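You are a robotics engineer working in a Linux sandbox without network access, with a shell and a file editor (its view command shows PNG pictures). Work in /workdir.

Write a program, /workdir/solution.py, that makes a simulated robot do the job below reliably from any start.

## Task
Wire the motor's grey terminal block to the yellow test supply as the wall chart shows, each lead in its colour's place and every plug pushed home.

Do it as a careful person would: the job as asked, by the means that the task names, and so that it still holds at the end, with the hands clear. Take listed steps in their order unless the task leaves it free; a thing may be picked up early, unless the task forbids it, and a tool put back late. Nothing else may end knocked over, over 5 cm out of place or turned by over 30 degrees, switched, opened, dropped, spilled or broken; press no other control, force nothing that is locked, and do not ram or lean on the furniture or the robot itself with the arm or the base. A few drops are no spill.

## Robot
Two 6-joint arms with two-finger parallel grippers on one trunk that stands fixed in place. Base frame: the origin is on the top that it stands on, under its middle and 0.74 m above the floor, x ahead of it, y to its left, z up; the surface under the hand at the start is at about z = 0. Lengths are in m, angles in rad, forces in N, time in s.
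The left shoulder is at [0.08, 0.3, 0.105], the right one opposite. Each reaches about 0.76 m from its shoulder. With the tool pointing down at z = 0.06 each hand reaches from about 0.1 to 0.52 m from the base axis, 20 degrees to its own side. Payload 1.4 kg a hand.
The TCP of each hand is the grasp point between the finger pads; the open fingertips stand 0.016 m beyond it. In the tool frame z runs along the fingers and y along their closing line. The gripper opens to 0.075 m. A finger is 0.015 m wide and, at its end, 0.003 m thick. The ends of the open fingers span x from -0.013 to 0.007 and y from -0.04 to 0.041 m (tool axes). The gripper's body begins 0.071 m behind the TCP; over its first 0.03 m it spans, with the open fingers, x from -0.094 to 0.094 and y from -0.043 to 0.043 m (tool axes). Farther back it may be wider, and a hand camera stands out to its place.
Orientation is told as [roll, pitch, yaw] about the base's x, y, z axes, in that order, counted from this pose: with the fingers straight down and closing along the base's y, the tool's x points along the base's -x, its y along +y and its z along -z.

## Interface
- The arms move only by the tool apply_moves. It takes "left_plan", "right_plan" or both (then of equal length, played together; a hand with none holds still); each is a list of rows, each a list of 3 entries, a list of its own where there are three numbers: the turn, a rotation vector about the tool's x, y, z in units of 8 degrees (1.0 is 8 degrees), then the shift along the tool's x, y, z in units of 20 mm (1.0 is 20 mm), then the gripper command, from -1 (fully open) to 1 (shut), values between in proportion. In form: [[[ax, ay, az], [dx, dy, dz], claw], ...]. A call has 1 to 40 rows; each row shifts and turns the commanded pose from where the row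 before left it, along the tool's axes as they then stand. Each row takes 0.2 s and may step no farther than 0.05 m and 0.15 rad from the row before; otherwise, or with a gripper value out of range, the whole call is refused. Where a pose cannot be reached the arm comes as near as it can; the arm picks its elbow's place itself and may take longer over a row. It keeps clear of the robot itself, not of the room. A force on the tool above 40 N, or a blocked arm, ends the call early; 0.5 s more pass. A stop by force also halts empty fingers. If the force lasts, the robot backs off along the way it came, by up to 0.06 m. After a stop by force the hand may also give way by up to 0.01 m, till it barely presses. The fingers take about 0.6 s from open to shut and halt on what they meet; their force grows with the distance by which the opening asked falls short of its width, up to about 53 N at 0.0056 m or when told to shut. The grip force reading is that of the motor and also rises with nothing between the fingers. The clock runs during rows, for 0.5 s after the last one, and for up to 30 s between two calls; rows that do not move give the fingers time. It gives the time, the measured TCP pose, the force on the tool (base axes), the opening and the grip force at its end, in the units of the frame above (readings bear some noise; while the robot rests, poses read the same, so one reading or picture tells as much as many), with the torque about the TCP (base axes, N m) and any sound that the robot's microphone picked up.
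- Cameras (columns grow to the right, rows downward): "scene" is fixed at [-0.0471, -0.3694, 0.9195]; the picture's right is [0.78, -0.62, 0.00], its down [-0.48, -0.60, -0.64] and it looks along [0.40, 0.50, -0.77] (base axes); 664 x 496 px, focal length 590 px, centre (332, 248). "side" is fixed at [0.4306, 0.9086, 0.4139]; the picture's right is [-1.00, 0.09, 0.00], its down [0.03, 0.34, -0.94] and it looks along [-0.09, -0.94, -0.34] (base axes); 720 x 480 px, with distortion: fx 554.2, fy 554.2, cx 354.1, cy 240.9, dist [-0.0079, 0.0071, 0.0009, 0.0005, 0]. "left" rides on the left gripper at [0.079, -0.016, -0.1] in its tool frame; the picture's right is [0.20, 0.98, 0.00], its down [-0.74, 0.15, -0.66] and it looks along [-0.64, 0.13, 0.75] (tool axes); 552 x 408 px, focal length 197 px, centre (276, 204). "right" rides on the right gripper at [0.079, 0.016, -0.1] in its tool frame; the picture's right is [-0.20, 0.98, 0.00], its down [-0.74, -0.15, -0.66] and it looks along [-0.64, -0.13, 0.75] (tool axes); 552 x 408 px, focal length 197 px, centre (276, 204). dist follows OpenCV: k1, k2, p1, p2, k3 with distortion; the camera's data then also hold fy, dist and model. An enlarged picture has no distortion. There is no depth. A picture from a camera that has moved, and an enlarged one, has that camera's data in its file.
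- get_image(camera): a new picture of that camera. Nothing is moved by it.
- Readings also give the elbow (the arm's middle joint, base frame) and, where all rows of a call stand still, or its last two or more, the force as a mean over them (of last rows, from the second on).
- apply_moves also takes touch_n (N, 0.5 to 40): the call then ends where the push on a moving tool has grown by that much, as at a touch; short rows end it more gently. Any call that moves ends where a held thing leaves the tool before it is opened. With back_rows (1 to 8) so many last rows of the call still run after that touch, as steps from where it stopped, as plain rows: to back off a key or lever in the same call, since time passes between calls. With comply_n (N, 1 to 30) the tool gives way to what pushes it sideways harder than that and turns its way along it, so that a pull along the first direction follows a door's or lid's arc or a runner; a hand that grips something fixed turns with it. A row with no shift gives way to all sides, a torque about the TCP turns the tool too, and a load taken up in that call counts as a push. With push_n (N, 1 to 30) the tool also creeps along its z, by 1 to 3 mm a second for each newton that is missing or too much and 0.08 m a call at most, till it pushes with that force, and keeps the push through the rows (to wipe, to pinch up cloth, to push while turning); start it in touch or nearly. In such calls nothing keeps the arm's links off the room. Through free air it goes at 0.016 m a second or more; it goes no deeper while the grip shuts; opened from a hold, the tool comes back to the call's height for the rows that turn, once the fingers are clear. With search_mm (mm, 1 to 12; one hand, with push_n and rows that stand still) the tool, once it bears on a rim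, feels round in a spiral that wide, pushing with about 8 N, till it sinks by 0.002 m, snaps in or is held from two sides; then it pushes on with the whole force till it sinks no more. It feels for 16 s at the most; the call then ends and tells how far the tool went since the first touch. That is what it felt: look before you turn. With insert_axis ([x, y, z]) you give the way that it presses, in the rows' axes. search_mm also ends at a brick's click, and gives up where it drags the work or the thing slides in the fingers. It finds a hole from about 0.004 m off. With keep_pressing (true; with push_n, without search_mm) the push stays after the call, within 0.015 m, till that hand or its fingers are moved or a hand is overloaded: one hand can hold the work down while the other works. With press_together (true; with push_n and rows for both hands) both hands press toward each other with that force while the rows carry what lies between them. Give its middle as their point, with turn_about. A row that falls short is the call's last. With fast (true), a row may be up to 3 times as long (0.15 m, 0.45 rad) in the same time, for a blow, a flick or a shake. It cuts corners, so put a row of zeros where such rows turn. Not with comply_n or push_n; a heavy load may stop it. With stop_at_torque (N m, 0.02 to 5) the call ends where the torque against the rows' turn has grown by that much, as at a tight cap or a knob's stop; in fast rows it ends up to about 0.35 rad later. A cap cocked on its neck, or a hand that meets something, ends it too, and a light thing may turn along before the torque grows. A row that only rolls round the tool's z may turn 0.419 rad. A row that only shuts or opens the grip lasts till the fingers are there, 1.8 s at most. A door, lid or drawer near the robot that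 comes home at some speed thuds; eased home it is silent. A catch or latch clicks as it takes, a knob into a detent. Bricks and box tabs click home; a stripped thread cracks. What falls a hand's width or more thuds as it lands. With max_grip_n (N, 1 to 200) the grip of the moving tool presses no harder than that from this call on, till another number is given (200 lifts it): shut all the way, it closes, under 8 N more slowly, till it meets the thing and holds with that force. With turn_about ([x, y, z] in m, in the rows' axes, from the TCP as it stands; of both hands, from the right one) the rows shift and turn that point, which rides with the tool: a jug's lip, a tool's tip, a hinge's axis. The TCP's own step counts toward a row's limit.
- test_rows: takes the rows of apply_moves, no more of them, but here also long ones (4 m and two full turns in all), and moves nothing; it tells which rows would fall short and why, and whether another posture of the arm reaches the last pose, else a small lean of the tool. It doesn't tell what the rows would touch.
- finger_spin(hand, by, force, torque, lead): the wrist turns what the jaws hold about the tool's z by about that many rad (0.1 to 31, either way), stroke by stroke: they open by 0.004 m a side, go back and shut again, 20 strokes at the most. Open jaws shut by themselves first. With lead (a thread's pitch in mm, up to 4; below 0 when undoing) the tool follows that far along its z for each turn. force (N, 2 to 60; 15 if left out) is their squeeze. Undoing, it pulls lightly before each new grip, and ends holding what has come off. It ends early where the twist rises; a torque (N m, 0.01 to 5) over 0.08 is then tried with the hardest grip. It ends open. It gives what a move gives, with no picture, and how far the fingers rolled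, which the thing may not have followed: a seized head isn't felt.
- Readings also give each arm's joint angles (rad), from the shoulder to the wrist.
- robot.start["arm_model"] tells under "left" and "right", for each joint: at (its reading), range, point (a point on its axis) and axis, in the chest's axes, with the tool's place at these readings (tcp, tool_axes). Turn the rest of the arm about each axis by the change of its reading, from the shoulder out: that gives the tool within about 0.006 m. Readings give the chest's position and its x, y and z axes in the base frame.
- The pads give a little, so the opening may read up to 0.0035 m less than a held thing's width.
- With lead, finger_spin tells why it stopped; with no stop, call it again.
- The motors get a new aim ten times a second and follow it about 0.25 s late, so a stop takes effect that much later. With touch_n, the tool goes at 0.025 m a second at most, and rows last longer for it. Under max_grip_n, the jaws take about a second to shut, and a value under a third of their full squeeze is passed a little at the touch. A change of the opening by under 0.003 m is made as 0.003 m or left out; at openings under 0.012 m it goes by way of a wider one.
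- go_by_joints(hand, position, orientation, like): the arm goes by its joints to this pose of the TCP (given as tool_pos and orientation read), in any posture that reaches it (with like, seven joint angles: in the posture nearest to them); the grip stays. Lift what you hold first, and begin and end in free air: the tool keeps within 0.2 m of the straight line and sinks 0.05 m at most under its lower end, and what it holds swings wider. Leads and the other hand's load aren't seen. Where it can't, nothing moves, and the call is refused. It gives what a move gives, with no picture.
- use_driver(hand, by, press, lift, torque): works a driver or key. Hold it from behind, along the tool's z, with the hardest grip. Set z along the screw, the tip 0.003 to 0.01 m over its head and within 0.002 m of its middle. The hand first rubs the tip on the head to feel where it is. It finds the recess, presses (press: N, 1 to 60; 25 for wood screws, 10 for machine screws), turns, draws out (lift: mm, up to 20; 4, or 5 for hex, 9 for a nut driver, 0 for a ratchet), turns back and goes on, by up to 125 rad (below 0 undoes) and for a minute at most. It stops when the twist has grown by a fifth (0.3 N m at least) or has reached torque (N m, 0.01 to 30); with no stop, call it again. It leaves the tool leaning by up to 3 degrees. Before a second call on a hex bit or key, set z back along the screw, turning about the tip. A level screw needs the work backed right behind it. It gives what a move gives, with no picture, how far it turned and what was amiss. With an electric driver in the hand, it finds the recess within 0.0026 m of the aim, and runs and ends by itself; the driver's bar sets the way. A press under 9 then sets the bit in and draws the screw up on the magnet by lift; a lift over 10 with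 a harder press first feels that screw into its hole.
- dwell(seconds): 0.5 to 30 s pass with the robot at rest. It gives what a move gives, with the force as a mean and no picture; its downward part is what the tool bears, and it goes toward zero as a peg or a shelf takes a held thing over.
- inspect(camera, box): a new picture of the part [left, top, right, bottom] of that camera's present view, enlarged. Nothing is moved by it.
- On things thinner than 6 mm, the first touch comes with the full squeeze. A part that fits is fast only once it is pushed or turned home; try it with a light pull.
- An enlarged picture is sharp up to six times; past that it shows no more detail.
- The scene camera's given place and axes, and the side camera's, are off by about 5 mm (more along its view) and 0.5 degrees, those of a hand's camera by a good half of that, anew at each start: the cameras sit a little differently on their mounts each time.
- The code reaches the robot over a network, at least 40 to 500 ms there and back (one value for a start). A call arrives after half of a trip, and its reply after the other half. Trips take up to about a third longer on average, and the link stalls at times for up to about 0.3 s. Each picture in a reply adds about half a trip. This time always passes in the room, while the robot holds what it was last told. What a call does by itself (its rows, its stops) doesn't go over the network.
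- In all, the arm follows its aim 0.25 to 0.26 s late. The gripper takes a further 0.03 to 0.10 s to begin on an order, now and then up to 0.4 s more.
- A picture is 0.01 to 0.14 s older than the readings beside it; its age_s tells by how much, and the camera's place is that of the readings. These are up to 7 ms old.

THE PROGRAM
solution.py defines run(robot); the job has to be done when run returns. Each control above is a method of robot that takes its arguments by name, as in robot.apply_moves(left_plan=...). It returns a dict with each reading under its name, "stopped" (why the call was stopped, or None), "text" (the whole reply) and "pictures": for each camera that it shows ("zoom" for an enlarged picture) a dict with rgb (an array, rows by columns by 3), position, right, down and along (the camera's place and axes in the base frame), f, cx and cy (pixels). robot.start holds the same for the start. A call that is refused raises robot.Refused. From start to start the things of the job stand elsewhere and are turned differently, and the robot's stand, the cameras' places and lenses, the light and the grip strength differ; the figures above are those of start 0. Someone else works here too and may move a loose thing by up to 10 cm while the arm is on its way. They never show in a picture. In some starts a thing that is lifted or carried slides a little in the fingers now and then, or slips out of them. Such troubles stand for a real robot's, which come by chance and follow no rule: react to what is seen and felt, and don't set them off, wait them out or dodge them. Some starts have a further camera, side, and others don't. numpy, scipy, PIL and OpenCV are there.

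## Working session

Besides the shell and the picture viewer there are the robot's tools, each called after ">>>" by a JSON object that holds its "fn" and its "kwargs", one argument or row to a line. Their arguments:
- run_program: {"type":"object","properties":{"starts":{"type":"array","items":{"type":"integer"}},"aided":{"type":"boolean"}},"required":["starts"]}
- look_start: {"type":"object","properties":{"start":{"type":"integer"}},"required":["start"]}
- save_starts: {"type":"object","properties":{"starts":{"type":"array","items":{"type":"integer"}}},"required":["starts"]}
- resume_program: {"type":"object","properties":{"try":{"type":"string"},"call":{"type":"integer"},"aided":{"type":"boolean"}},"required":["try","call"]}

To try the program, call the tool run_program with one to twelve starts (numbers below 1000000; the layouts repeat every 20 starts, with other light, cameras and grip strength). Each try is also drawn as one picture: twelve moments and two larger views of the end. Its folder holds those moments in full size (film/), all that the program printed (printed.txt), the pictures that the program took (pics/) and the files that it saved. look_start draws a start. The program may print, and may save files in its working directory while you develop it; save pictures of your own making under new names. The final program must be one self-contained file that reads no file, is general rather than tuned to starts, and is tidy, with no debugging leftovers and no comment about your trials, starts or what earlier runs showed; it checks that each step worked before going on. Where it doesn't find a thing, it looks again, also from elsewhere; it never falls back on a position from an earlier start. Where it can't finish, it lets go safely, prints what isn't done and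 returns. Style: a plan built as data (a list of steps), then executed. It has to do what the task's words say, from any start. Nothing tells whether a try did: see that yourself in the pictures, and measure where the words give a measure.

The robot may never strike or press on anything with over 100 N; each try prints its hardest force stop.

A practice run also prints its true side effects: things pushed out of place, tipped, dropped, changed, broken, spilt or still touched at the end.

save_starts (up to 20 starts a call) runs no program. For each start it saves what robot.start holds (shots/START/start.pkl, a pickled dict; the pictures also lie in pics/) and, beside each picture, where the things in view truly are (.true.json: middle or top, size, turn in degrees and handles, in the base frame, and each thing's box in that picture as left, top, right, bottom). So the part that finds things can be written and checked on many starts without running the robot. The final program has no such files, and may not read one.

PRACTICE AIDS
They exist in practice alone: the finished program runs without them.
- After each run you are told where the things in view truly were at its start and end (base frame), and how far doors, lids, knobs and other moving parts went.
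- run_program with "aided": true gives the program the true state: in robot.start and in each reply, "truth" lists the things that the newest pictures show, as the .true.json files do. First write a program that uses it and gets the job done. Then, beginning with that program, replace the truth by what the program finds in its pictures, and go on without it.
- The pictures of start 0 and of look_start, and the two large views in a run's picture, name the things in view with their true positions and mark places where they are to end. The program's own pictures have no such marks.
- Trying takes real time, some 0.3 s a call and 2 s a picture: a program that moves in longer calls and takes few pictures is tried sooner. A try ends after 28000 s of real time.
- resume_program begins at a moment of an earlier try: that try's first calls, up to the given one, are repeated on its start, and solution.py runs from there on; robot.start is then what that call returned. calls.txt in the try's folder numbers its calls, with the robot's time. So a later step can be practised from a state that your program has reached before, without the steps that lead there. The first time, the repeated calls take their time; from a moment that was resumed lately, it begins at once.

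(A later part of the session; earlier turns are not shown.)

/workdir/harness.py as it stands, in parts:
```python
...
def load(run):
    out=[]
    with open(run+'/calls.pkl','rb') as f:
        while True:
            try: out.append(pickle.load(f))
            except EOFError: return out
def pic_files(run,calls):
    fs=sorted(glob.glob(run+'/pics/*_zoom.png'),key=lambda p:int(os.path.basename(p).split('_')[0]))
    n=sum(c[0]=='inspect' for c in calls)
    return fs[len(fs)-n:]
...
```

```bash
cd /workdir; sed -n '/^\[241 /,/^\[293 /p' runs/024_start48/dev.txt | grep -v "trim\|settle" | cut -c1-170; echo; sed -n '/^\[664 /,/^\[845 /p' runs/024_start49/dev.txt | grep -v "trim\|settle\|nod" | cut -c1-170;  sed -n '/^\[1213 /,/^\[1258 /p' runs/024_start49/dev.txt | grep -v "trim\|settle" | cut -c1-170
```

```text
[241 t338 p80]   fit_held ((V79) (.) .) -> (Held(a28.0 rear[-7.8  0.6  7.2] tip[15.1  0.5 50.5]) 0.6127) 
[241 t338 p80]  > insert (B1)
[246 t350 p81]   fit_held ((V80) (.) .) -> (Held(a27.3 rear[-7.4  0.4  6.5] tip[15.1  0.5 50.1]) 0.5844) 
[247 t350 p82]   fit_socket (V81 [0.4186 0.0302 0.0393] 0.006) -> ([0.4187 0.0314 0.0393] 0.867608) 
[250 t356 p83]   fit_held ((V80 V82) (. .) .) -> (Held(a27.4 rear[-7.5  0.5  6.7] tip[15.   0.4 50.2]) 0.5604) 
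[251 t356 p84]   fit_socket (V83 [0.4187 0.0314 0.0393] 0.006) -> ([0.4181 0.0306 0.0393] 0.9522669) 
[252 t356 p85]   covered ([0.4181 0.0306 0.0393] (brown blue green)) -> False 
[252 t356 p85]   > seek ([0.4181 0.0306 0.0393])
[255 t360 p85]    nod () -> None at [420.1  30.3   0.4]
[256 t360 p86]    fit_held ((V80 V82 V85) (. . .) .) -> (Held(a27.7 rear[-7.8  0.5  7. ] tip[15.   0.5 50.4]) 0.5521) 
[256 t360 p86]    > peck ([0.4181 0.0306 0.0393] 0.0033 [0. 0. 0.])
[257 t360 p87]     fit_socket (V86 [0.4181 0.0306 0.0393] 0.006) -> ([0.4183 0.0311 0.0393] 0.70777583) 
[263 t365 p88]     fit_socket (V87 [0.4183 0.0311 0.0393] 0.006) -> ([0.4181 0.0304 0.0393] 0.725091) 
[268 t370 p88]     nod () -> None at [422.2  32.5   1.7]
[269 t372 p88]     press (8 0) -> False tip [-2.3 -0.5 -8.8] F [0.7, 0.5, 4.5]
[270 t373 p88]     press (13 0) -> False tip [ -3.6   0.1 -17.3] F [-0.6, 0.6, 8.7]
[271 t375 p88]     press (17 0) -> False tip [ -4.    0.2 -19.2] F [-1.5, 0.0, 14.0]
[272 t376 p88]     press (20 0) -> False tip [ -4.5   0.3 -21.7] F [-0.2, -1.8, 20.1]
[273 t377 p88]   ! apply_moves ['heard: snap']
[273 t377 p88]     press (24 0) -> True tip [ -6.    2.1 -25.5] F [0.9, -1.3, 23.6]
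[274 t378 p88]     press (22) -> False tip [ -5.7   1.4 -25. ] F [-1.2, -0.8, 22.7]
[275 t380 p88]     press (15) -> False tip [ -3.   -0.7 -22.7] F [-0.1, 0.9, 14.8]
[276 t382 p88]     press (6) -> False tip [ -1.3  -0.1 -20.8] F [-2.1, 1.4, 4.7]
[277 t384 p88]     press (0) -> False tip [ -0.2  -0.  -18.7] F [-2.1, 0.6, -0.4]
[278 t385 p88]     press (-3) -> False tip [  0.2   0.  -18.2] F [-2.4, 0.6, -4.6]
[279 t386 p88]     press (0) -> False tip [ -0.3  -0.2 -18.5] F [1.5, -0.7, -0.3]
[280 t387 p88]    peck  -> (True [ 0.0005  0.0003 -0.0152]) 
[280 t387 p88]   seek  -> True 
[280 t387 p88] DONE B1
[283 t390 p88]  > check (black B1)
[288 t396 p90]    fit_socket (V88 [0.4186 0.0302 0.0393] 0.003) -> ([0.4177 0.0317 0.0393] 0.30324277) 
[288 t396 p90]    fit_socket (V89 [0.4186 0.0302 0.0393] 0.003) -> ([0.4188 0.0316 0.0393] 0.38081345) 
[288 t396 p90]   fit_standing ((V88 V89) (. .) [0.4186 0.0302 0.0393]) -> (Plug([420.  31.  58.] ax[-0. -0. -1.] boss[0. 1. 0.]) 0.6388) GAP 2.8 0.64
[293 t403 p92]    fit_socket (V90 [0.4186 0.0302 0.0393] 0.003) -> ([0.4183 0.0301 0.0393] 0.37518486) 

[664 t862 p219]   fit_held ((V218) (.) .) -> (Held(a11.3 rear[-2.8  0.5  8.3] tip[ 6.9  0.2 56.3]) 0.7681) 
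[664 t862 p219]  > insert (E)
[668 t870 p220]   fit_held ((V219) (.) .) -> (Held(a11.0 rear[-2.3  0.4  7.7] tip[ 7.1  0.1 55.8]) 0.7764) 
[669 t870 p221]   fit_socket (V220 [0.3933 0.2344 0.0548] 0.006) -> ([0.3936 0.2336 0.0548] 0.52153134) 
[671 t872 p222]   fit_held ((V219 V221) (. .) .) -> (Held(a11.2 rear[-2.6  0.4  8. ] tip[ 7.   0.1 56.1]) 0.767) 
[672 t872 p223]   fit_socket (V222 [0.3936 0.2336 0.0548] 0.006) -> ([0.3933 0.2328 0.0548] 0.40533713) 
[673 t872 p224]   covered ([0.3933 0.2328 0.0548] (brown blue black)) -> False 
[673 t872 p224]   > seek ([0.3933 0.2328 0.0548])
[676 t875 p225]    fit_held ((V219 V221 V224) (. . .) .) -> (Held(a11.3 rear[-2.6  0.4  8.1] tip[ 7.   0.1 56.2]) 0.7658) 
[676 t875 p225]    > peck ([0.3933 0.2328 0.0548] 0.0033 [0. 0. 0.])
[677 t875 p226]     fit_socket (V225 [0.3933 0.2328 0.0548] 0.006) -> ([0.3932 0.2325 0.0548] 0.47362638) 
[680 t877 p227]     fit_socket (V226 [0.3932 0.2325 0.0548] 0.006) -> ([0.3932 0.2329 0.0548] 0.4579928) 
[686 t884 p227]     press (8 0) -> False tip [ -0.1   1.8 -10. ] F [-1.4, 1.5, 1.6]
[687 t885 p227]     press (13 0) -> False tip [ -0.3   2.1 -17.9] F [-0.2, 0.2, 5.6]
[688 t886 p227]     press (17 0) -> False tip [  0.2   2.3 -22.7] F [3.0, -1.5, 15.0]
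[689 t888 p227]   ! apply_moves ['heard: snap']
[689 t888 p227]     press (20 0) -> True tip [  0.3   2.1 -24.3] F [1.7, -1.4, 17.5]
[690 t889 p227]   ! apply_moves ['stopped in row 2 (left hand): the force on the tool passed its limit at 40 N (the readings are from after the stop); the commanded pose 
[691 t889 p227]     press (22) -> False tip [  1.2   0.1 -21.1] F [1.3, -0.7, 0.0]
[692 t891 p227]     press (15) -> False tip [  0.4   1.3 -23.7] F [1.3, -1.9, 13.2]
[693 t893 p227]     press (6) -> False tip [  0.9   0.8 -22.7] F [1.9, -1.4, 6.2]
[694 t894 p227]     press (0) -> False tip [  1.    0.4 -21.3] F [0.9, 0.1, -0.1]
[695 t895 p227]     press (-3) -> False tip [  0.9   0.5 -20.6] F [0.2, -0.4, -1.3]
[696 t896 p227]     press (0) -> False tip [  0.8   0.6 -21. ] F [-0.5, -0.9, 0.4]
[697 t896 p227]    peck  -> (True [ 0.0007  0.0015 -0.0177]) 
[697 t896 p227]   seek  -> True 
[697 t896 p227] DONE E
[700 t900 p227]  > check (green E)
[705 t907 p229]    fit_socket (V227 [0.3933 0.2344 0.0548] 0.003) -> ([0.393  0.2335 0.0548] 0.46805272) 
[705 t907 p229]    fit_socket (V228 [0.3933 0.2344 0.0548] 0.003) -> ([0.3931 0.2342 0.0548] 0.38541535) 
[705 t907 p229]   fit_standing ((V227 V228) (. .) [0.3933 0.2344 0.0548]) -> (Plug([394. 234.  72.] ax[-0. -0. -1.] boss[-1.  -0.3  0. ]) 0.7805) GAP 1.9 0.78
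[710 t914 p231]    fit_socket (V229 [0.3933 0.2344 0.0548] 0.003) -> ([0.393  0.2332 0.0548] 0.3915883) 
[710 t914 p231]    fit_socket (V230 [0.3933 0.2344 0.0548] 0.003) -> ([0.3926 0.235  0.0548] 0.4662508) 
[710 t914 p231]   fit_standing ((V229 V230) (. .) [0.3933 0.2344 0.0548]) -> (Plug([394. 234.  72.] ax[-0. -0. -1.] boss[-1.  -0.3  0. ]) 0.771) GAP 1.8 0.77
[710 t914 p231]  check  -> Plug([394. 234.  72.] ax[-0. -0. -1.] boss[-1.  -0.3  0. ]) 
[710 t914 p231] > wire (green E)
[710 t914 p231]  > check (green E)
[715 t921 p233]    fit_socket (V231 [0.3933 0.2344 0.0548] 0.003) -> ([0.3933 0.2336 0.0548] 0.49398646) 
[715 t921 p233]    fit_socket (V232 [0.3933 0.2344 0.0548] 0.003) -> ([0.3928 0.233  0.0548] 0.40086195) 
[715 t921 p233]   fit_standing ((V231 V232) (. .) [0.3933 0.2344 0.0548]) -> (Plug([394. 233.  72.] ax[-0. -0. -1.] boss[-1.  -0.3  0. ]) 0.7681) GAP 1.8 0.77
[720 t929 p235]    fit_socket (V233 [0.3933 0.2344 0.0548] 0.003) -> ([0.3928 0.2348 0.0548] 0.3992429) 
[720 t929 p235]    fit_socket (V234 [0.3933 0.2344 0.0548] 0.003) -> ([0.3925 0.2348 0.0548] 0.46928898) 
[720 t929 p235]   fit_standing ((V233 V234) (. .) [0.3933 0.2344 0.0548]) -> (Plug([394. 234.  72.] ax[-0. -0. -1.] boss[-1.  -0.3  0. ]) 0.7637) GAP 1.7 0.76
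[720 t929 p235]  check  -> Plug([394. 234.  72.] ax[-0. -0. -1.] boss[-1.  -0.3  0. ]) 
[720 t929 p235]  raised_plug (E Plug([394. 234.  72.] ax[-0. -0. -1.] boss[-1.  -0.3  0. ])) -> Find(Plug([394. 234.  72.] ax[-0. -0. -1.] boss[-1.  -0.3  0. ]) Grasp(c0.
[724 t937 p236]  refit_plug (V235 . Plug([394. 234.  72.] ax[-0. -0. -1.] boss[-1.  -0.3  0. ])) -> (Plug([394. 232.  72.] ax[ 0.  0. -1.] boss[-1.  -0.1  0. ]) 0.7623864
[732 t952 p236]  close_on ([-0.2541  0.2818  1.6178  1.1874 -0.119  -1.1389]) -> 0.012 
[734 t955 p236]  press (8 0) -> False tip [ -0.6  -0.7 -18.9] F [-0.7, -0.1, 8.3]
[735 t956 p236]  press (13 0) -> False tip [ -1.   -1.  -19.8] F [-0.2, -0.9, 12.4]
[736 t957 p236]  press (17 0) -> False tip [ -1.5  -1.7 -21.1] F [-3.2, 0.8, 13.3]
[737 t958 p236]   ! apply_moves ['stopped in row 2 (left hand): the force on the tool passed its limit at 40 N (the readings are from after the stop); the commanded pose 
[738 t959 p236]  press (20 0) -> False tip [ -0.9  -1.  -17.7] F [0.6, -0.1, 0.1]
[739 t961 p236]   ! apply_moves ['stopped in row 8 (left hand): the force on the tool passed its limit at 40 N (the readings are from after the stop); the commanded pose 
[740 t962 p236]  press (24 0) -> False tip [ -0.9  -1.1 -18. ] F [0.5, 0.3, -1.6]
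[741 t964 p236]  press (12) -> False tip [ -1.5  -1.3 -20.1] F [-1.8, 0.0, 8.5]
[742 t965 p236]  press (5) -> False tip [ -1.   -1.5 -19.2] F [-0.6, 0.6, 4.4]
[743 t966 p236]  press (0) -> False tip [ -0.5  -0.3 -18.1] F [1.0, -0.2, 0.0]
[747 t970 p236]  > check (green E)
[752 t978 p238]    fit_socket (V236 [0.3933 0.2344 0.0548] 0.003) -> ([0.3931 0.2335 0.0548] 0.47919735) 
[752 t978 p238]    fit_socket (V237 [0.3933 0.2344 0.0548] 0.003) -> ([0.3928 0.2341 0.0548] 0.3892477) 
[752 t978 p238]   fit_standing ((V236 V237) (. .) [0.3933 0.2344 0.0548]) -> (Plug([394. 234.  72.] ax[-0. -0. -1.] boss[-1.  -0.3  0. ]) 0.7595) GAP 1.8 0.76
[757 t985 p240]    fit_socket (V238 [0.3933 0.2344 0.0548] 0.003) -> ([0.3925 0.233  0.0548] 0.37916312) 
[757 t985 p240]    fit_socket (V239 [0.3933 0.2344 0.0548] 0.003) -> ([0.3921 0.2344 0.0548] 0.46098077) 
[757 t985 p240]   fit_standing ((V238 V239) (. .) [0.3933 0.2344 0.0548]) -> (Plug([394. 234.  72.] ax[-0. -0. -1.] boss[-1.  -0.3  0. ]) 0.7706) GAP 1.6 0.77
[757 t985 p240]  check  -> Plug([394. 234.  72.] ax[-0. -0. -1.] boss[-1.  -0.3  0. ]) 
[757 t985 p240] > wire (green E)
[757 t985 p240]  > check (green E)
[762 t992 p242]    fit_socket (V240 [0.3933 0.2344 0.0548] 0.003) -> ([0.3933 0.2335 0.0548] 0.5004255) 
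[762 t992 p242]    fit_socket (V241 [0.3933 0.2344 0.0548] 0.003) -> ([0.3927 0.2331 0.0548] 0.38757166) 
[762 t992 p242]   fit_standing ((V240 V241) (. .) [0.3933 0.2344 0.0548]) -> (Plug([394. 234.  72.] ax[-0. -0. -1.] boss[-1.  -0.3  0. ]) 0.7787) GAP 2.0 0.78
[767 t1000 p244]    fit_socket (V242 [0.3933 0.2344 0.0548] 0.003) -> ([0.3929 0.2353 0.0548] 0.3823421) 
[767 t1000 p244]    fit_socket (V243 [0.3933 0.2344 0.0548] 0.003) -> ([0.3923 0.2347 0.0548] 0.45071757) 
[767 t1000 p244]   fit_standing ((V242 V243) (. .) [0.3933 0.2344 0.0548]) -> (Plug([394. 234.  72.] ax[-0. -0. -1.] boss[-1.  -0.3  0. ]) 0.7692) GAP 1.5 0.77
[767 t1000 p244]  check  -> Plug([394. 234.  72.] ax[-0. -0. -1.] boss[-1.  -0.3  0. ]) 
[767 t1000 p244]  raised_plug (E Plug([394. 234.  72.] ax[-0. -0. -1.] boss[-1.  -0.3  0. ])) -> Find(Plug([394. 234.  72.] ax[-0. -0. -1.] boss[-1.  -0.3  0. ]) Grasp(c0
[767 t1000 p244]  > pick (green Find(Plug([394. 234.  72.] ax[-0. -0. -1.] boss[-1.  -0.3  0. ]) Grasp(c0.05 o0.026 t7)))
[771 t1008 p245]   refit_plug (V244 . Plug([394. 234.  72.] ax[-0. -0. -1.] boss[-1.  -0.3  0. ])) -> (Plug([394. 232.  72.] ax[ 0.  0. -1.] boss[-1.  -0.1  0. ]) 0.77873
[777 t1020 p245]   close_on ([-0.2535  0.2806  1.6199  1.1866 -0.119  -1.1395]) -> 0.0121 
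[779 t1023 p245]   ! apply_moves ['heard: pop']
[779 t1023 p245]  > turn_upright (E)
[780 t1023 p246]   fit_held ((V245) (.) .) -> (Held(a9.1 rear[-1.   0.6 10.5] tip[ 6.7 -1.4 58.9]) 0.7034) 
[780 t1023 p246]  > insert (E)
[785 t1035 p247]   fit_held ((V246) (.) .) -> (Held(a9.2 rear[-0.8  0.5 10.1] tip[ 7.  -0.7 58.4]) 0.6688) 
[786 t1035 p248]   fit_socket (V247 [0.3933 0.2344 0.0548] 0.006) -> ([0.3934 0.2336 0.0548] 0.48515868) 
[789 t1040 p249]   fit_held ((V246 V248) (. .) .) -> (Held(a9.2 rear[-0.9  0.5 10.3] tip[ 6.9 -0.6 58.6]) 0.6714) 
[790 t1040 p250]   fit_socket (V249 [0.3934 0.2336 0.0548] 0.006) -> ([0.3935 0.2325 0.0548] 0.41233158) 
[791 t1040 p251]   covered ([0.3935 0.2325 0.0548] (brown blue black green)) -> False 
[791 t1040 p251]   > seek ([0.3935 0.2325 0.0548])
[794 t1043 p252]    fit_held ((V246 V248 V251) (. . .) .) -> (Held(a9.2 rear[-0.9  0.5 10.3] tip[ 7.  -0.6 58.6]) 0.6767) 
[794 t1043 p252]    > peck ([0.3935 0.2325 0.0548] 0.0033 [0. 0. 0.])
[795 t1043 p253]     fit_socket (V252 [0.3935 0.2325 0.0548] 0.006) -> ([0.3932 0.2326 0.0548] 0.4795978) 
[800 t1046 p254]     fit_socket (V253 [0.3932 0.2326 0.0548] 0.006) -> ([0.3932 0.2327 0.0548] 0.48104692) 
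[806 t1052 p254]     press (8 0) -> False tip [ 0.2  0.5 -5.8] F [0.7, 0.5, 7.1]
[807 t1053 p254]     press (13 0) -> False tip [ 0.1  0.2 -6.9] F [-1.5, -0.7, 11.5]
[808 t1055 p254]     press (17 0) -> False tip [-0.   1.4 -7.5] F [1.0, -1.2, 16.0]
[809 t1056 p254]     press (10) -> False tip [ 0.3  1.3 -6.3] F [1.5, -0.1, 10.7]
[810 t1057 p254]     press (5) -> False tip [ 0.3  0.6 -5.6] F [-0.3, -0.5, 3.8]
[811 t1058 p254]     press (0) -> False tip [ 0.1 -0.6 -4.4] F [-0.6, -0.3, -0.6]
[812 t1059 p254]    peck  -> (False [ 0.0001 -0.0003 -0.0011]) 
[814 t1060 p255]    fit_held ((V254) (.) .) -> (Held(a9.2 rear[-0.9  0.5 10.2] tip[ 7.  -0.2 58.6]) 0.6875) 
[814 t1060 p255]    > peck ([0.3935 0.2325 0.0548] 0.004902 [-0.0001  0.0002  0.    ])
[815 t1060 p256]     fit_socket (V255 [0.3935 0.2325 0.0548] 0.006) -> ([0.3935 0.2334 0.0548] 0.48941222) 
[820 t1064 p257]     fit_socket (V256 [0.3935 0.2334 0.0548] 0.006) -> ([0.3932 0.2323 0.0548] 0.52134126) 
[825 t1069 p257]     press (8 0) -> False tip [  0.    1.  -10.7] F [0.1, -0.5, 3.7]
[826 t1070 p257]     press (13 0) -> False tip [ -0.4   0.9 -18.3] F [-1.0, 1.3, 7.0]
[827 t1072 p257]     press (17 0) -> False tip [ -0.2   2.3 -21.2] F [1.4, -0.6, 15.9]
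[828 t1073 p257]   ! apply_moves ['heard: snap']
[828 t1073 p257]     press (20 0) -> True tip [ -0.4   2.1 -25.9] F [0.9, 0.3, 17.2]
[829 t1074 p257]     press (22) -> False tip [ -0.3   2.1 -26.7] F [-0.5, -0.2, 21.3]
[830 t1075 p257]     press (15) -> False tip [ -0.1   1.7 -25.4] F [-0.8, 0.6, 13.8]
[831 t1077 p257]     press (6) -> False tip [  0.1   1.2 -23.7] F [0.8, 0.3, 4.8]
[832 t1078 p257]     press (0) -> False tip [  0.2   0.8 -22.3] F [0.1, 0.0, 0.2]
[833 t1079 p257]     press (-3) -> False tip [  0.5   0.6 -21.5] F [1.5, -0.4, -3.1]
[834 t1080 p257]     press (0) -> False tip [  0.2   0.5 -22.5] F [-1.5, 0.9, -1.4]
[835 t1081 p257]    peck  -> (True [ 0.0011  0.0018 -0.0176]) 
[835 t1081 p257]   seek  -> True 
[835 t1081 p257] DONE E
[838 t1084 p257]  > check (green E)
[843 t1091 p259]    fit_socket (V257 [0.3933 0.2344 0.0548] 0.003) -> ([0.3935 0.2338 0.0548] 0.58252525) 
[843 t1091 p259]    fit_socket (V258 [0.3933 0.2344 0.0548] 0.003) -> ([0.3935 0.234  0.0548] 0.45663726) 
[843 t1091 p259]   fit_standing ((V257 V258) (. .) [0.3933 0.2344 0.0548]) -> (Plug([394. 234.  70.] ax[-0. -0. -1.] boss[ 0.5 -0.9  0. ]) 0.7277) GAP -0.4 0.73
[843 t1091 p259]  check  -> Plug([394. 234.  70.] ax[-0. -0. -1.] boss[ 0.5 -0.9  0. ]) 
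[843 t1091 p259] > wire (black F2)
[843 t1091 p259]  > check (black F2)
[848 t1098 p261]    fit_socket (V259 [0.393  0.0727 0.0397] 0.003) -> ([0.3916 0.072  0.0397] 0.5687952) 
[848 t1098 p261]    fit_socket (V260 [0.393  0.0727 0.0397] 0.003) -> ([0.393  0.0733 0.0397] 0.57321435) 
[848 t1098 p261]   fit_standing ((V259 V260) (. .) [0.393  0.0727 0.0397]) -> (Plug([393.  73.  55.] ax[-0. -0. -1.] boss[-0.7  0.7  0. ]) 0.728) GAP -0.1 0.73
[848 t1098 p261]  check  -> Plug([393.  73.  55.] ax[-0. -0. -1.] boss[-0.7  0.7  0. ]) 
[848 t1098 p261] > wire (black B1)
[848 t1098 p261]  > check (black B1)
[853 t1104 p263]    fit_socket (V261 [0.3931 0.0307 0.0397] 0.003) -> ([0.3913 0.0296 0.0397] 0.65761817) 
[853 t1104 p263]    fit_socket (V262 [0.3931 0.0307 0.0397] 0.003) -> ([0.3927 0.0312 0.0397] 0.5753495) 
< truncated lines 168-576 >
.... -1.] boss[-0.2  1.   0. ]) 0.9409
[1752 t2263 p495]   TROUBLE in pick the plug is out of reach
[1752 t2263 p495] > recover (False)
[1755 t2266 p495] > wire (brown L)
[1755 t2266 p495]  > check (brown L)
[1760 t2273 p497]    fit_socket (V495 [0.393  0.3184 0.0548] 0.003) -> ([0.3929 0.3176 0.0548] 0.55923885) 
[1760 t2273 p497]    fit_socket (V496 [0.393  0.3184 0.0548] 0.003) -> ([0.3932 0.3183 0.0548] 0.5443752) 
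[1760 t2273 p497]   fit_standing ((V495 V496) (. .) [0.393  0.3184 0.0548]) -> (Plug([394. 318.  73.] ax[-0. -0. -1.] boss[-0.3  1.   0. ]) 0.7525) GAP 3.1 0.75
[1765 t2280 p499]    fit_socket (V497 [0.393  0.3184 0.0548] 0.003) -> ([0.3934 0.3174 0.0548] 0.577146) 
[1765 t2280 p499]    fit_socket (V498 [0.393  0.3184 0.0548] 0.003) -> ([0.3929 0.3183 0.0548] 0.5373269) 
[1765 t2280 p499]   fit_standing ((V497 V498) (. .) [0.393  0.3184 0.0548]) -> (Plug([394. 318.  74.] ax[-0. -0. -1.] boss[-0.3  1.   0. ]) 0.7491) GAP 3.3 0.75
[1765 t2280 p499]  check  -> Plug([394. 318.  74.] ax[-0. -0. -1.] boss[-0.3  1.   0. ]) 
[1765 t2280 p499]  raised_plug (L Plug([394. 318.  74.] ax[-0. -0. -1.] boss[-0.3  1.   0. ])) -> Find(Plug([394. 318.  74.] ax[-0. -0. -1.] boss[-0.3  1.   0. ]) Grasp(c
[1765 t2280 p499]  > pick (brown Find(Plug([394. 318.  74.] ax[-0. -0. -1.] boss[-0.3  1.   0. ]) Grasp(c0.05 o0.026 t7)))
[1769 t2285 p500]   refit_plug (V499 . Plug([394. 318.  74.] ax[-0. -0. -1.] boss[-0.3  1.   0. ])) -> (Plug([393. 317.  74.] ax[ 0.  0. -1.] boss[-0.3  1.   0. ]) 0.9478
[1769 t2285 p500]   TROUBLE in pick the plug is out of reach
[1769 t2285 p500] > recover (False)
[1772 t2288 p500] > wire (brown L)
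[1772 t2288 p500]  > check (brown L)
[1777 t2294 p502]    fit_socket (V500 [0.393  0.3184 0.0548] 0.003) -> ([0.393  0.3176 0.0548] 0.5718202) 
[1777 t2294 p502]    fit_socket (V501 [0.393  0.3184 0.0548] 0.003) -> ([0.3929 0.3186 0.0548] 0.54554504) 
[1777 t2294 p502]   fit_standing ((V500 V501) (. .) [0.393  0.3184 0.0548]) -> (Plug([394. 319.  73.] ax[-0. -0. -1.] boss[-0.3  1.   0. ]) 0.7553) GAP 3.2 0.76
[1782 t2301 p504]    fit_socket (V502 [0.393  0.3184 0.0548] 0.003) -> ([0.393  0.3176 0.0548] 0.5755344) 
[1782 t2301 p504]    fit_socket (V503 [0.393  0.3184 0.0548] 0.003) -> ([0.3928 0.3183 0.0548] 0.53948206) 
[1782 t2301 p504]   fit_standing ((V502 V503) (. .) [0.393  0.3184 0.0548]) -> (Plug([394. 318.  73.] ax[-0. -0. -1.] boss[-0.3  1.   0. ]) 0.7362) GAP 3.1 0.74
[1782 t2301 p504]  check  -> Plug([394. 318.  73.] ax[-0. -0. -1.] boss[-0.3  1.   0. ]) 
[1782 t2301 p504]  raised_plug (L Plug([394. 318.  73.] ax[-0. -0. -1.] boss[-0.3  1.   0. ])) -> Find(Plug([394. 318.  73.] ax[-0. -0. -1.] boss[-0.3  1.   0. ]) Grasp(c
[1782 t2301 p504]  > pick (brown Find(Plug([394. 318.  73.] ax[-0. -0. -1.] boss[-0.3  1.   0. ]) Grasp(c0.05 o0.026 t7)))
[1786 t2306 p505]   refit_plug (V504 . Plug([394. 318.  73.] ax[-0. -0. -1.] boss[-0.3  1.   0. ])) -> (Plug([393. 318.  73.] ax[ 0.  0. -1.] boss[-0.3  1.   0. ]) 0.9656
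[1786 t2306 p505]   TROUBLE in pick the plug is out of reach
[1786 t2306 p505] > recover (False)
[1789 t2310 p505] > wire (brown L)
[1789 t2310 p505]  > check (brown L)
[1794 t2315 p507]    fit_socket (V505 [0.393  0.3184 0.0548] 0.003) -> ([0.3932 0.3178 0.0548] 0.56157154) 
[1794 t2315 p507]    fit_socket (V506 [0.393  0.3184 0.0548] 0.003) -> ([0.3932 0.3183 0.0548] 0.5418249) 
[1794 t2315 p507]   fit_standing ((V505 V506) (. .) [0.393  0.3184 0.0548]) -> (Plug([394. 318.  73.] ax[-0. -0. -1.] boss[-0.3  1.   0. ]) 0.7485) GAP 3.1 0.75
[1799 t2322 p509]    fit_socket (V507 [0.393  0.3184 0.0548] 0.003) -> ([0.393  0.3177 0.0548] 0.57159823) 
[1799 t2322 p509]    fit_socket (V508 [0.393  0.3184 0.0548] 0.003) -> ([0.3932 0.3184 0.0548] 0.5374461) 
[1799 t2322 p509]   fit_standing ((V507 V508) (. .) [0.393  0.3184 0.0548]) -> (Plug([394. 318.  73.] ax[-0. -0. -1.] boss[-0.3  1.   0. ]) 0.7405) GAP 3.1 0.74
[1799 t2322 p509]  check  -> Plug([394. 318.  73.] ax[-0. -0. -1.] boss[-0.3  1.   0. ]) 
[1799 t2322 p509]  raised_plug (L Plug([394. 318.  73.] ax[-0. -0. -1.] boss[-0.3  1.   0. ])) -> Find(Plug([394. 318.  73.] ax[-0. -0. -1.] boss[-0.3  1.   0. ]) Grasp(c
[1799 t2322 p509]  > pick (brown Find(Plug([394. 318.  73.] ax[-0. -0. -1.] boss[-0.3  1.   0. ]) Grasp(c0.05 o0.026 t7)))
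[1803 t2328 p510]   refit_plug (V509 . Plug([394. 318.  73.] ax[-0. -0. -1.] boss[-0.3  1.   0. ])) -> (Plug([393. 317.  73.] ax[ 0.  0. -1.] boss[-0.3  1.   0. ]) 0.9606
[1803 t2328 p510]   TROUBLE in pick the plug is out of reach
[1803 t2328 p510] > recover (False)
[1806 t2331 p510] > wire (brown L)
[1806 t2331 p510]  > check (brown L)
[1811 t2337 p512]    fit_socket (V510 [0.393  0.3184 0.0548] 0.003) -> ([0.3932 0.3177 0.0548] 0.5532833) 
[1811 t2337 p512]    fit_socket (V511 [0.393  0.3184 0.0548] 0.003) -> ([0.3933 0.3182 0.0548] 0.5456107) 
[1811 t2337 p512]   fit_standing ((V510 V511) (. .) [0.393  0.3184 0.0548]) -> (Plug([394. 318.  73.] ax[-0. -0. -1.] boss[-0.3  1.   0. ]) 0.7542) GAP 3.1 0.75
[1816 t2344 p514]    fit_socket (V512 [0.393  0.3184 0.0548] 0.003) -> ([0.3933 0.3176 0.0548] 0.57273906) 
[1816 t2344 p514]    fit_socket (V513 [0.393  0.3184 0.0548] 0.003) -> ([0.393  0.3184 0.0548] 0.5355112) 
[1816 t2344 p514]   fit_standing ((V512 V513) (. .) [0.393  0.3184 0.0548]) -> (Plug([394. 319.  73.] ax[-0. -0. -1.] boss[-0.3  1.   0. ]) 0.7379) GAP 3.2 0.74
[1816 t2344 p514]  check  -> Plug([394. 319.  73.] ax[-0. -0. -1.] boss[-0.3  1.   0. ]) 
[1816 t2344 p514]  raised_plug (L Plug([394. 319.  73.] ax[-0. -0. -1.] boss[-0.3  1.   0. ])) -> Find(Plug([394. 319.  73.] ax[-0. -0. -1.] boss[-0.3  1.   0. ]) Grasp(c
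[1816 t2344 p514]  > pick (brown Find(Plug([394. 319.  73.] ax[-0. -0. -1.] boss[-0.3  1.   0. ]) Grasp(c0.05 o0.026 t7)))
[1820 t2350 p515]   refit_plug (V514 . Plug([394. 319.  73.] ax[-0. -0. -1.] boss[-0.3  1.   0. ])) -> (Plug([393. 317.  73.] ax[ 0.  0. -1.] boss[-0.2  1.   0. ]) 0.9520
[1820 t2350 p515]   TROUBLE in pick the plug is out of reach
[1820 t2350 p515] > recover (False)
[1823 t2353 p515] > wire (brown L)
[1823 t2353 p515]  > check (brown L)
[1828 t2359 p517]    fit_socket (V515 [0.393  0.3184 0.0548] 0.003) -> ([0.3931 0.3176 0.0548] 0.5539878) 
[1828 t2359 p517]    fit_socket (V516 [0.393  0.3184 0.0548] 0.003) -> ([0.3933 0.3181 0.0548] 0.5452073) 
[1828 t2359 p517]   fit_standing ((V515 V516) (. .) [0.393  0.3184 0.0548]) -> (Plug([394. 318.  73.] ax[-0. -0. -1.] boss[-0.3  1.   0. ]) 0.752) GAP 3.0 0.75
[1833 t2366 p519]    fit_socket (V517 [0.393  0.3184 0.0548] 0.003) -> ([0.3934 0.3176 0.0548] 0.57436293) 
[1833 t2366 p519]    fit_socket (V518 [0.393  0.3184 0.0548] 0.003) -> ([0.3928 0.3182 0.0548] 0.53844553) 
[1833 t2366 p519]   fit_standing ((V517 V518) (. .) [0.393  0.3184 0.0548]) -> (Plug([394. 318.  73.] ax[-0. -0. -1.] boss[-0.3  1.   0. ]) 0.7267) GAP 3.1 0.73
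[1833 t2366 p519]  check  -> Plug([394. 318.  73.] ax[-0. -0. -1.] boss[-0.3  1.   0. ]) 
[1833 t2366 p519]  raised_plug (L Plug([394. 318.  73.] ax[-0. -0. -1.] boss[-0.3  1.   0. ])) -> Find(Plug([394. 318.  73.] ax[-0. -0. -1.] boss[-0.3  1.   0. ]) Grasp(c
[1833 t2366 p519]  > pick (brown Find(Plug([394. 318.  73.] ax[-0. -0. -1.] boss[-0.3  1.   0. ]) Grasp(c0.05 o0.026 t7)))
[1837 t2372 p520]   refit_plug (V519 . Plug([394. 318.  73.] ax[-0. -0. -1.] boss[-0.3  1.   0. ])) -> (Plug([393. 318.  73.] ax[ 0.  0. -1.] boss[-0.3  1.   0. ]) 0.9362
[1837 t2372 p520]   TROUBLE in pick the plug is out of reach
[1837 t2372 p520] > recover (False)
[1840 t2375 p520] > wire (brown L)
[1840 t2375 p520]  > check (brown L)
[1845 t2381 p522]    fit_socket (V520 [0.393  0.3184 0.0548] 0.003) -> ([0.393  0.3181 0.0548] 0.56086296) 
[1845 t2381 p522]    fit_socket (V521 [0.393  0.3184 0.0548] 0.003) -> ([0.3932 0.3184 0.0548] 0.54683405) 
[1845 t2381 p522]   fit_standing ((V520 V521) (. .) [0.393  0.3184 0.0548]) -> (Plug([394. 318.  73.] ax[-0. -0. -1.] boss[-0.3  1.   0. ]) 0.7546) GAP 3.1 0.75
[1850 t2388 p524]    fit_socket (V522 [0.393  0.3184 0.0548] 0.003) -> ([0.393  0.3175 0.0548] 0.57439727) 
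[1850 t2388 p524]    fit_socket (V523 [0.393  0.3184 0.0548] 0.003) -> ([0.3929 0.3182 0.0548] 0.5390084) 
[1850 t2388 p524]   fit_standing ((V522 V523) (. .) [0.393  0.3184 0.0548]) -> (Plug([394. 319.  73.] ax[-0. -0. -1.] boss[-0.3  1.   0. ]) 0.75) GAP 3.2 0.75
[1850 t2388 p524]  check  -> Plug([394. 319.  73.] ax[-0. -0. -1.] boss[-0.3  1.   0. ]) 
[1850 t2388 p524]  raised_plug (L Plug([394. 319.  73.] ax[-0. -0. -1.] boss[-0.3  1.   0. ])) -> Find(Plug([394. 319.  73.] ax[-0. -0. -1.] boss[-0.3  1.   0. ]) Grasp(c
[1850 t2388 p524]  > pick (brown Find(Plug([394. 319.  73.] ax[-0. -0. -1.] boss[-0.3  1.   0. ]) Grasp(c0.05 o0.026 t7)))
[1854 t2394 p525]   refit_plug (V524 . Plug([394. 319.  73.] ax[-0. -0. -1.] boss[-0.3  1.   0. ])) -> (Plug([393. 318.  73.] ax[ 0.  0. -1.] boss[-0.2  1.   0. ]) 0.9581
[1854 t2394 p525]   TROUBLE in pick the plug is out of reach
[1854 t2394 p525] > recover (False)
[1857 t2397 p525] > wire (brown L)
[1857 t2397 p525]  > check (brown L)
[1862 t2403 p527]    fit_socket (V525 [0.393  0.3184 0.0548] 0.003) -> ([0.3928 0.3178 0.0548] 0.55718726) 
[1862 t2403 p527]    fit_socket (V526 [0.393  0.3184 0.0548] 0.003) -> ([0.3931 0.3183 0.0548] 0.5424586) 
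[1862 t2403 p527]   fit_standing ((V525 V526) (. .) [0.393  0.3184 0.0548]) -> (Plug([394. 318.  73.] ax[-0. -0. -1.] boss[-0.3  1.   0. ]) 0.753) GAP 2.9 0.75
[1867 t2410 p529]    fit_socket (V527 [0.393  0.3184 0.0548] 0.003) -> ([0.3927 0.3178 0.0548] 0.5727576) 
[1867 t2410 p529]    fit_socket (V528 [0.393  0.3184 0.0548] 0.003) -> ([0.393  0.3186 0.0548] 0.535611) 
[1867 t2410 p529]   fit_standing ((V527 V528) (. .) [0.393  0.3184 0.0548]) -> (Plug([394. 318.  73.] ax[-0. -0. -1.] boss[-0.3  1.   0. ]) 0.7494) GAP 3.2 0.75
[1867 t2410 p529]  check  -> Plug([394. 318.  73.] ax[-0. -0. -1.] boss[-0.3  1.   0. ]) 
[1867 t2410 p529]  raised_plug (L Plug([394. 318.  73.] ax[-0. -0. -1.] boss[-0.3  1.   0. ])) -> Find(Plug([394. 318.  73.] ax[-0. -0. -1.] boss[-0.3  1.   0. ]) Grasp(c
[1867 t2410 p529]  > pick (brown Find(Plug([394. 318.  73.] ax[-0. -0. -1.] boss[-0.3  1.   0. ]) Grasp(c0.05 o0.026 t7)))
[1871 t2416 p530]   refit_plug (V529 . Plug([394. 318.  73.] ax[-0. -0. -1.] boss[-0.3  1.   0. ])) -> (Plug([393. 318.  73.] ax[ 0.  0. -1.] boss[-0.2  1.   0. ]) 0.9560
[1871 t2416 p530]   TROUBLE in pick the plug is out of reach
[1871 t2416 p530] > recover (False)
[1874 t2419 p530] > wire (brown L)
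[1874 t2419 p530]  > check (brown L)
[1879 t2425 p532]    fit_socket (V530 [0.393  0.3184 0.0548] 0.003) -> ([0.3929 0.3179 0.0548] 0.55238086) 
[1879 t2425 p532]    fit_socket (V531 [0.393  0.3184 0.0548] 0.003) -> ([0.3933 0.3178 0.0548] 0.5456721) 
[1879 t2425 p532]   fit_standing ((V530 V531) (. .) [0.393  0.3184 0.0548]) -> (Plug([394. 318.  73.] ax[-0. -0. -1.] boss[-0.3  1.   0. ]) 0.7493) GAP 3.1 0.75
[1884 t2432 p534]    fit_socket (V532 [0.393  0.3184 0.0548] 0.003) -> ([0.3931 0.3176 0.0548] 0.56663233) 
[1884 t2432 p534]    fit_socket (V533 [0.393  0.3184 0.0548] 0.003) -> ([0.393  0.3182 0.0548] 0.5363962) 
[1884 t2432 p534]   fit_standing ((V532 V533) (. .) [0.393  0.3184 0.0548]) -> (Plug([394. 318.  74.] ax[-0. -0. -1.] boss[-0.3  1.   0. ]) 0.7431) GAP 3.2 0.74
[1884 t2432 p534]  check  -> Plug([394. 318.  74.] ax[-0. -0. -1.] boss[-0.3  1.   0. ]) 
[1884 t2432 p534]  raised_plug (L Plug([394. 318.  74.] ax[-0. -0. -1.] boss[-0.3  1.   0. ])) -> Find(Plug([394. 318.  74.] ax[-0. -0. -1.] boss[-0.3  1.   0. ]) Grasp(c
[1884 t2432 p534]  > pick (brown Find(Plug([394. 318.  74.] ax[-0. -0. -1.] boss[-0.3  1.   0. ]) Grasp(c0.05 o0.026 t7)))
[1888 t2437 p535]   refit_plug (V534 . Plug([394. 318.  74.] ax[-0. -0. -1.] boss[-0.3  1.   0. ])) -> (Plug([393. 317.  74.] ax[ 0.  0. -1.] boss[-0.3  1.   0. ]) 0.9549
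[1888 t2437 p535]   TROUBLE in pick the plug is out of reach
[1888 t2437 p535] > recover (False)
[1891 t2441 p535] > withdraw ()
[1892 t2442 p535] END {'go_by_joints': 18.29966378211975, 'dwell': 0.6888818740844727, 'get_image': 1.2115752696990967, 'apply_moves': 3253.13392829895, 'inspect': 492.03
[1213 t1539 p340]   fit_held ((V339) (.) .) -> (Held(a11.9 rear[-2.   0.5  7. ] tip[ 8. -0. 55.]) 0.7527) 
[1213 t1539 p340]  > insert (L)
[1218 t1547 p341]   fit_held ((V340) (.) .) -> (Held(a11.7 rear[-1.8  0.4  6.7] tip[ 8.2  0.  54.7]) 0.7574) 
[1219 t1547 p342]   fit_socket (V341 [0.393  0.3184 0.0548] 0.006) -> ([0.3935 0.3179 0.0548] 0.44573808) 
[1222 t1552 p343]   fit_held ((V340 V342) (. .) .) -> (Held(a11.7 rear[-1.7  0.4  6.6] tip[ 8.2  0.  54.6]) 0.7495) 
[1223 t1552 p344]   fit_socket (V343 [0.3935 0.3179 0.0548] 0.006) -> ([0.3937 0.3186 0.0548] 0.43000066) 
[1224 t1552 p345]   covered ([0.3937 0.3186 0.0548] (blue black green)) -> False 
[1224 t1552 p345]   > seek ([0.3937 0.3186 0.0548])
[1226 t1555 p345]    nod () -> None at [392.4 318.5  -1.7]
[1227 t1555 p346]    fit_held ((V340 V342 V345) (. . .) .) -> (Held(a11.7 rear[-1.7  0.4  6.7] tip[ 8.2  0.1 54.7]) 0.7142) 
[1227 t1555 p346]    > peck ([0.3937 0.3186 0.0548] 0.0033 [0. 0. 0.])
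[1228 t1555 p347]     fit_socket (V346 [0.3937 0.3186 0.0548] 0.006) -> ([0.3932 0.3174 0.0548] 0.51471096) 
[1232 t1558 p348]     fit_socket (V347 [0.3932 0.3174 0.0548] 0.006) -> ([0.3933 0.3181 0.0548] 0.56579113) 
[1234 t1560 p348]     nod () -> None at [393.5 321.   -0.3]
[1235 t1561 p348]     press (8 0) -> False tip [ -0.3   0.5 -10.5] F [-0.3, 0.1, 3.3]
[1236 t1563 p348]     press (13 0) -> False tip [ -0.8  -0.2 -18.2] F [1.5, 0.0, 8.6]
[1237 t1564 p348]     press (17 0) -> False tip [ -1.    1.8 -22.3] F [1.0, -0.2, 17.0]
[1238 t1565 p348]   ! apply_moves ['heard: snap']
[1238 t1565 p348]     press (20 0) -> True tip [ -1.4   1.9 -23.7] F [1.0, -0.1, 18.6]
[1239 t1566 p348]     press (22) -> False tip [ -1.5   1.9 -24.2] F [-0.6, -0.9, 20.2]
[1240 t1567 p348]     press (15) -> False tip [ -1.2   1.5 -23.1] F [-0.9, 0.1, 14.9]
[1241 t1569 p348]     press (6) -> False tip [ -0.7   1.  -21.4] F [-0.6, -1.0, 6.4]
[1242 t1570 p348]     press (0) -> False tip [ -0.4   0.6 -19. ] F [-0.2, 0.9, 3.4]
[1243 t1571 p348]     press (-3) -> False tip [ -0.2   0.7 -18.1] F [-0.2, 0.1, -2.7]
[1244 t1572 p348]     press (0) -> False tip [ -0.4   0.6 -18.6] F [-1.2, -0.5, -1.0]
[1245 t1573 p348]    peck  -> (True [ 0.0002  0.0011 -0.0152]) 
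[1245 t1573 p348]   seek  -> True 
[1245 t1573 p348] DONE L
[1248 t1576 p348]  > check (brown L)
[1253 t1583 p350]    fit_socket (V348 [0.393  0.3184 0.0548] 0.003) -> ([0.3937 0.3188 0.0548] 0.52610683) 
[1253 t1583 p350]    fit_socket (V349 [0.393  0.3184 0.0548] 0.003) -> ([0.3929 0.3167 0.0548] 0.54770225) 
[1253 t1583 p350]   fit_standing ((V348 V349) (. .) [0.393  0.3184 0.0548]) -> (Plug([393. 319.  73.] ax[-0. -0. -1.] boss[-0.3  1.   0. ]) 0.7567) GAP 3.2 0.76
[1258 t1590 p352]    fit_socket (V350 [0.393  0.3184 0.0548] 0.003) -> ([0.3925 0.3169 0.0548] 0.58326006) 
```

```bash
cd /workdir; cat > t25.py <<'E'
import harness, cv2, numpy as np
rows=[]
for run,ids in (('024_start48',[84,87,88,89,91]),('024_start49',[223,226,227,228,230]),('024_start49',[344,347,348,349,351])):
    c=harness.load('runs/'+run); fs=harness.pic_files('runs/'+run,c)
    rows.append(np.hstack([cv2.resize(cv2.imread(fs[i]),(380,330)) for i in ids]))
im=np.vstack(rows); im=(255*(im/255.)**0.75).astype(np.uint8)
cv2.imwrite('v/a.png',im)
E
python3 t25.py
```

```text
(no output)
```

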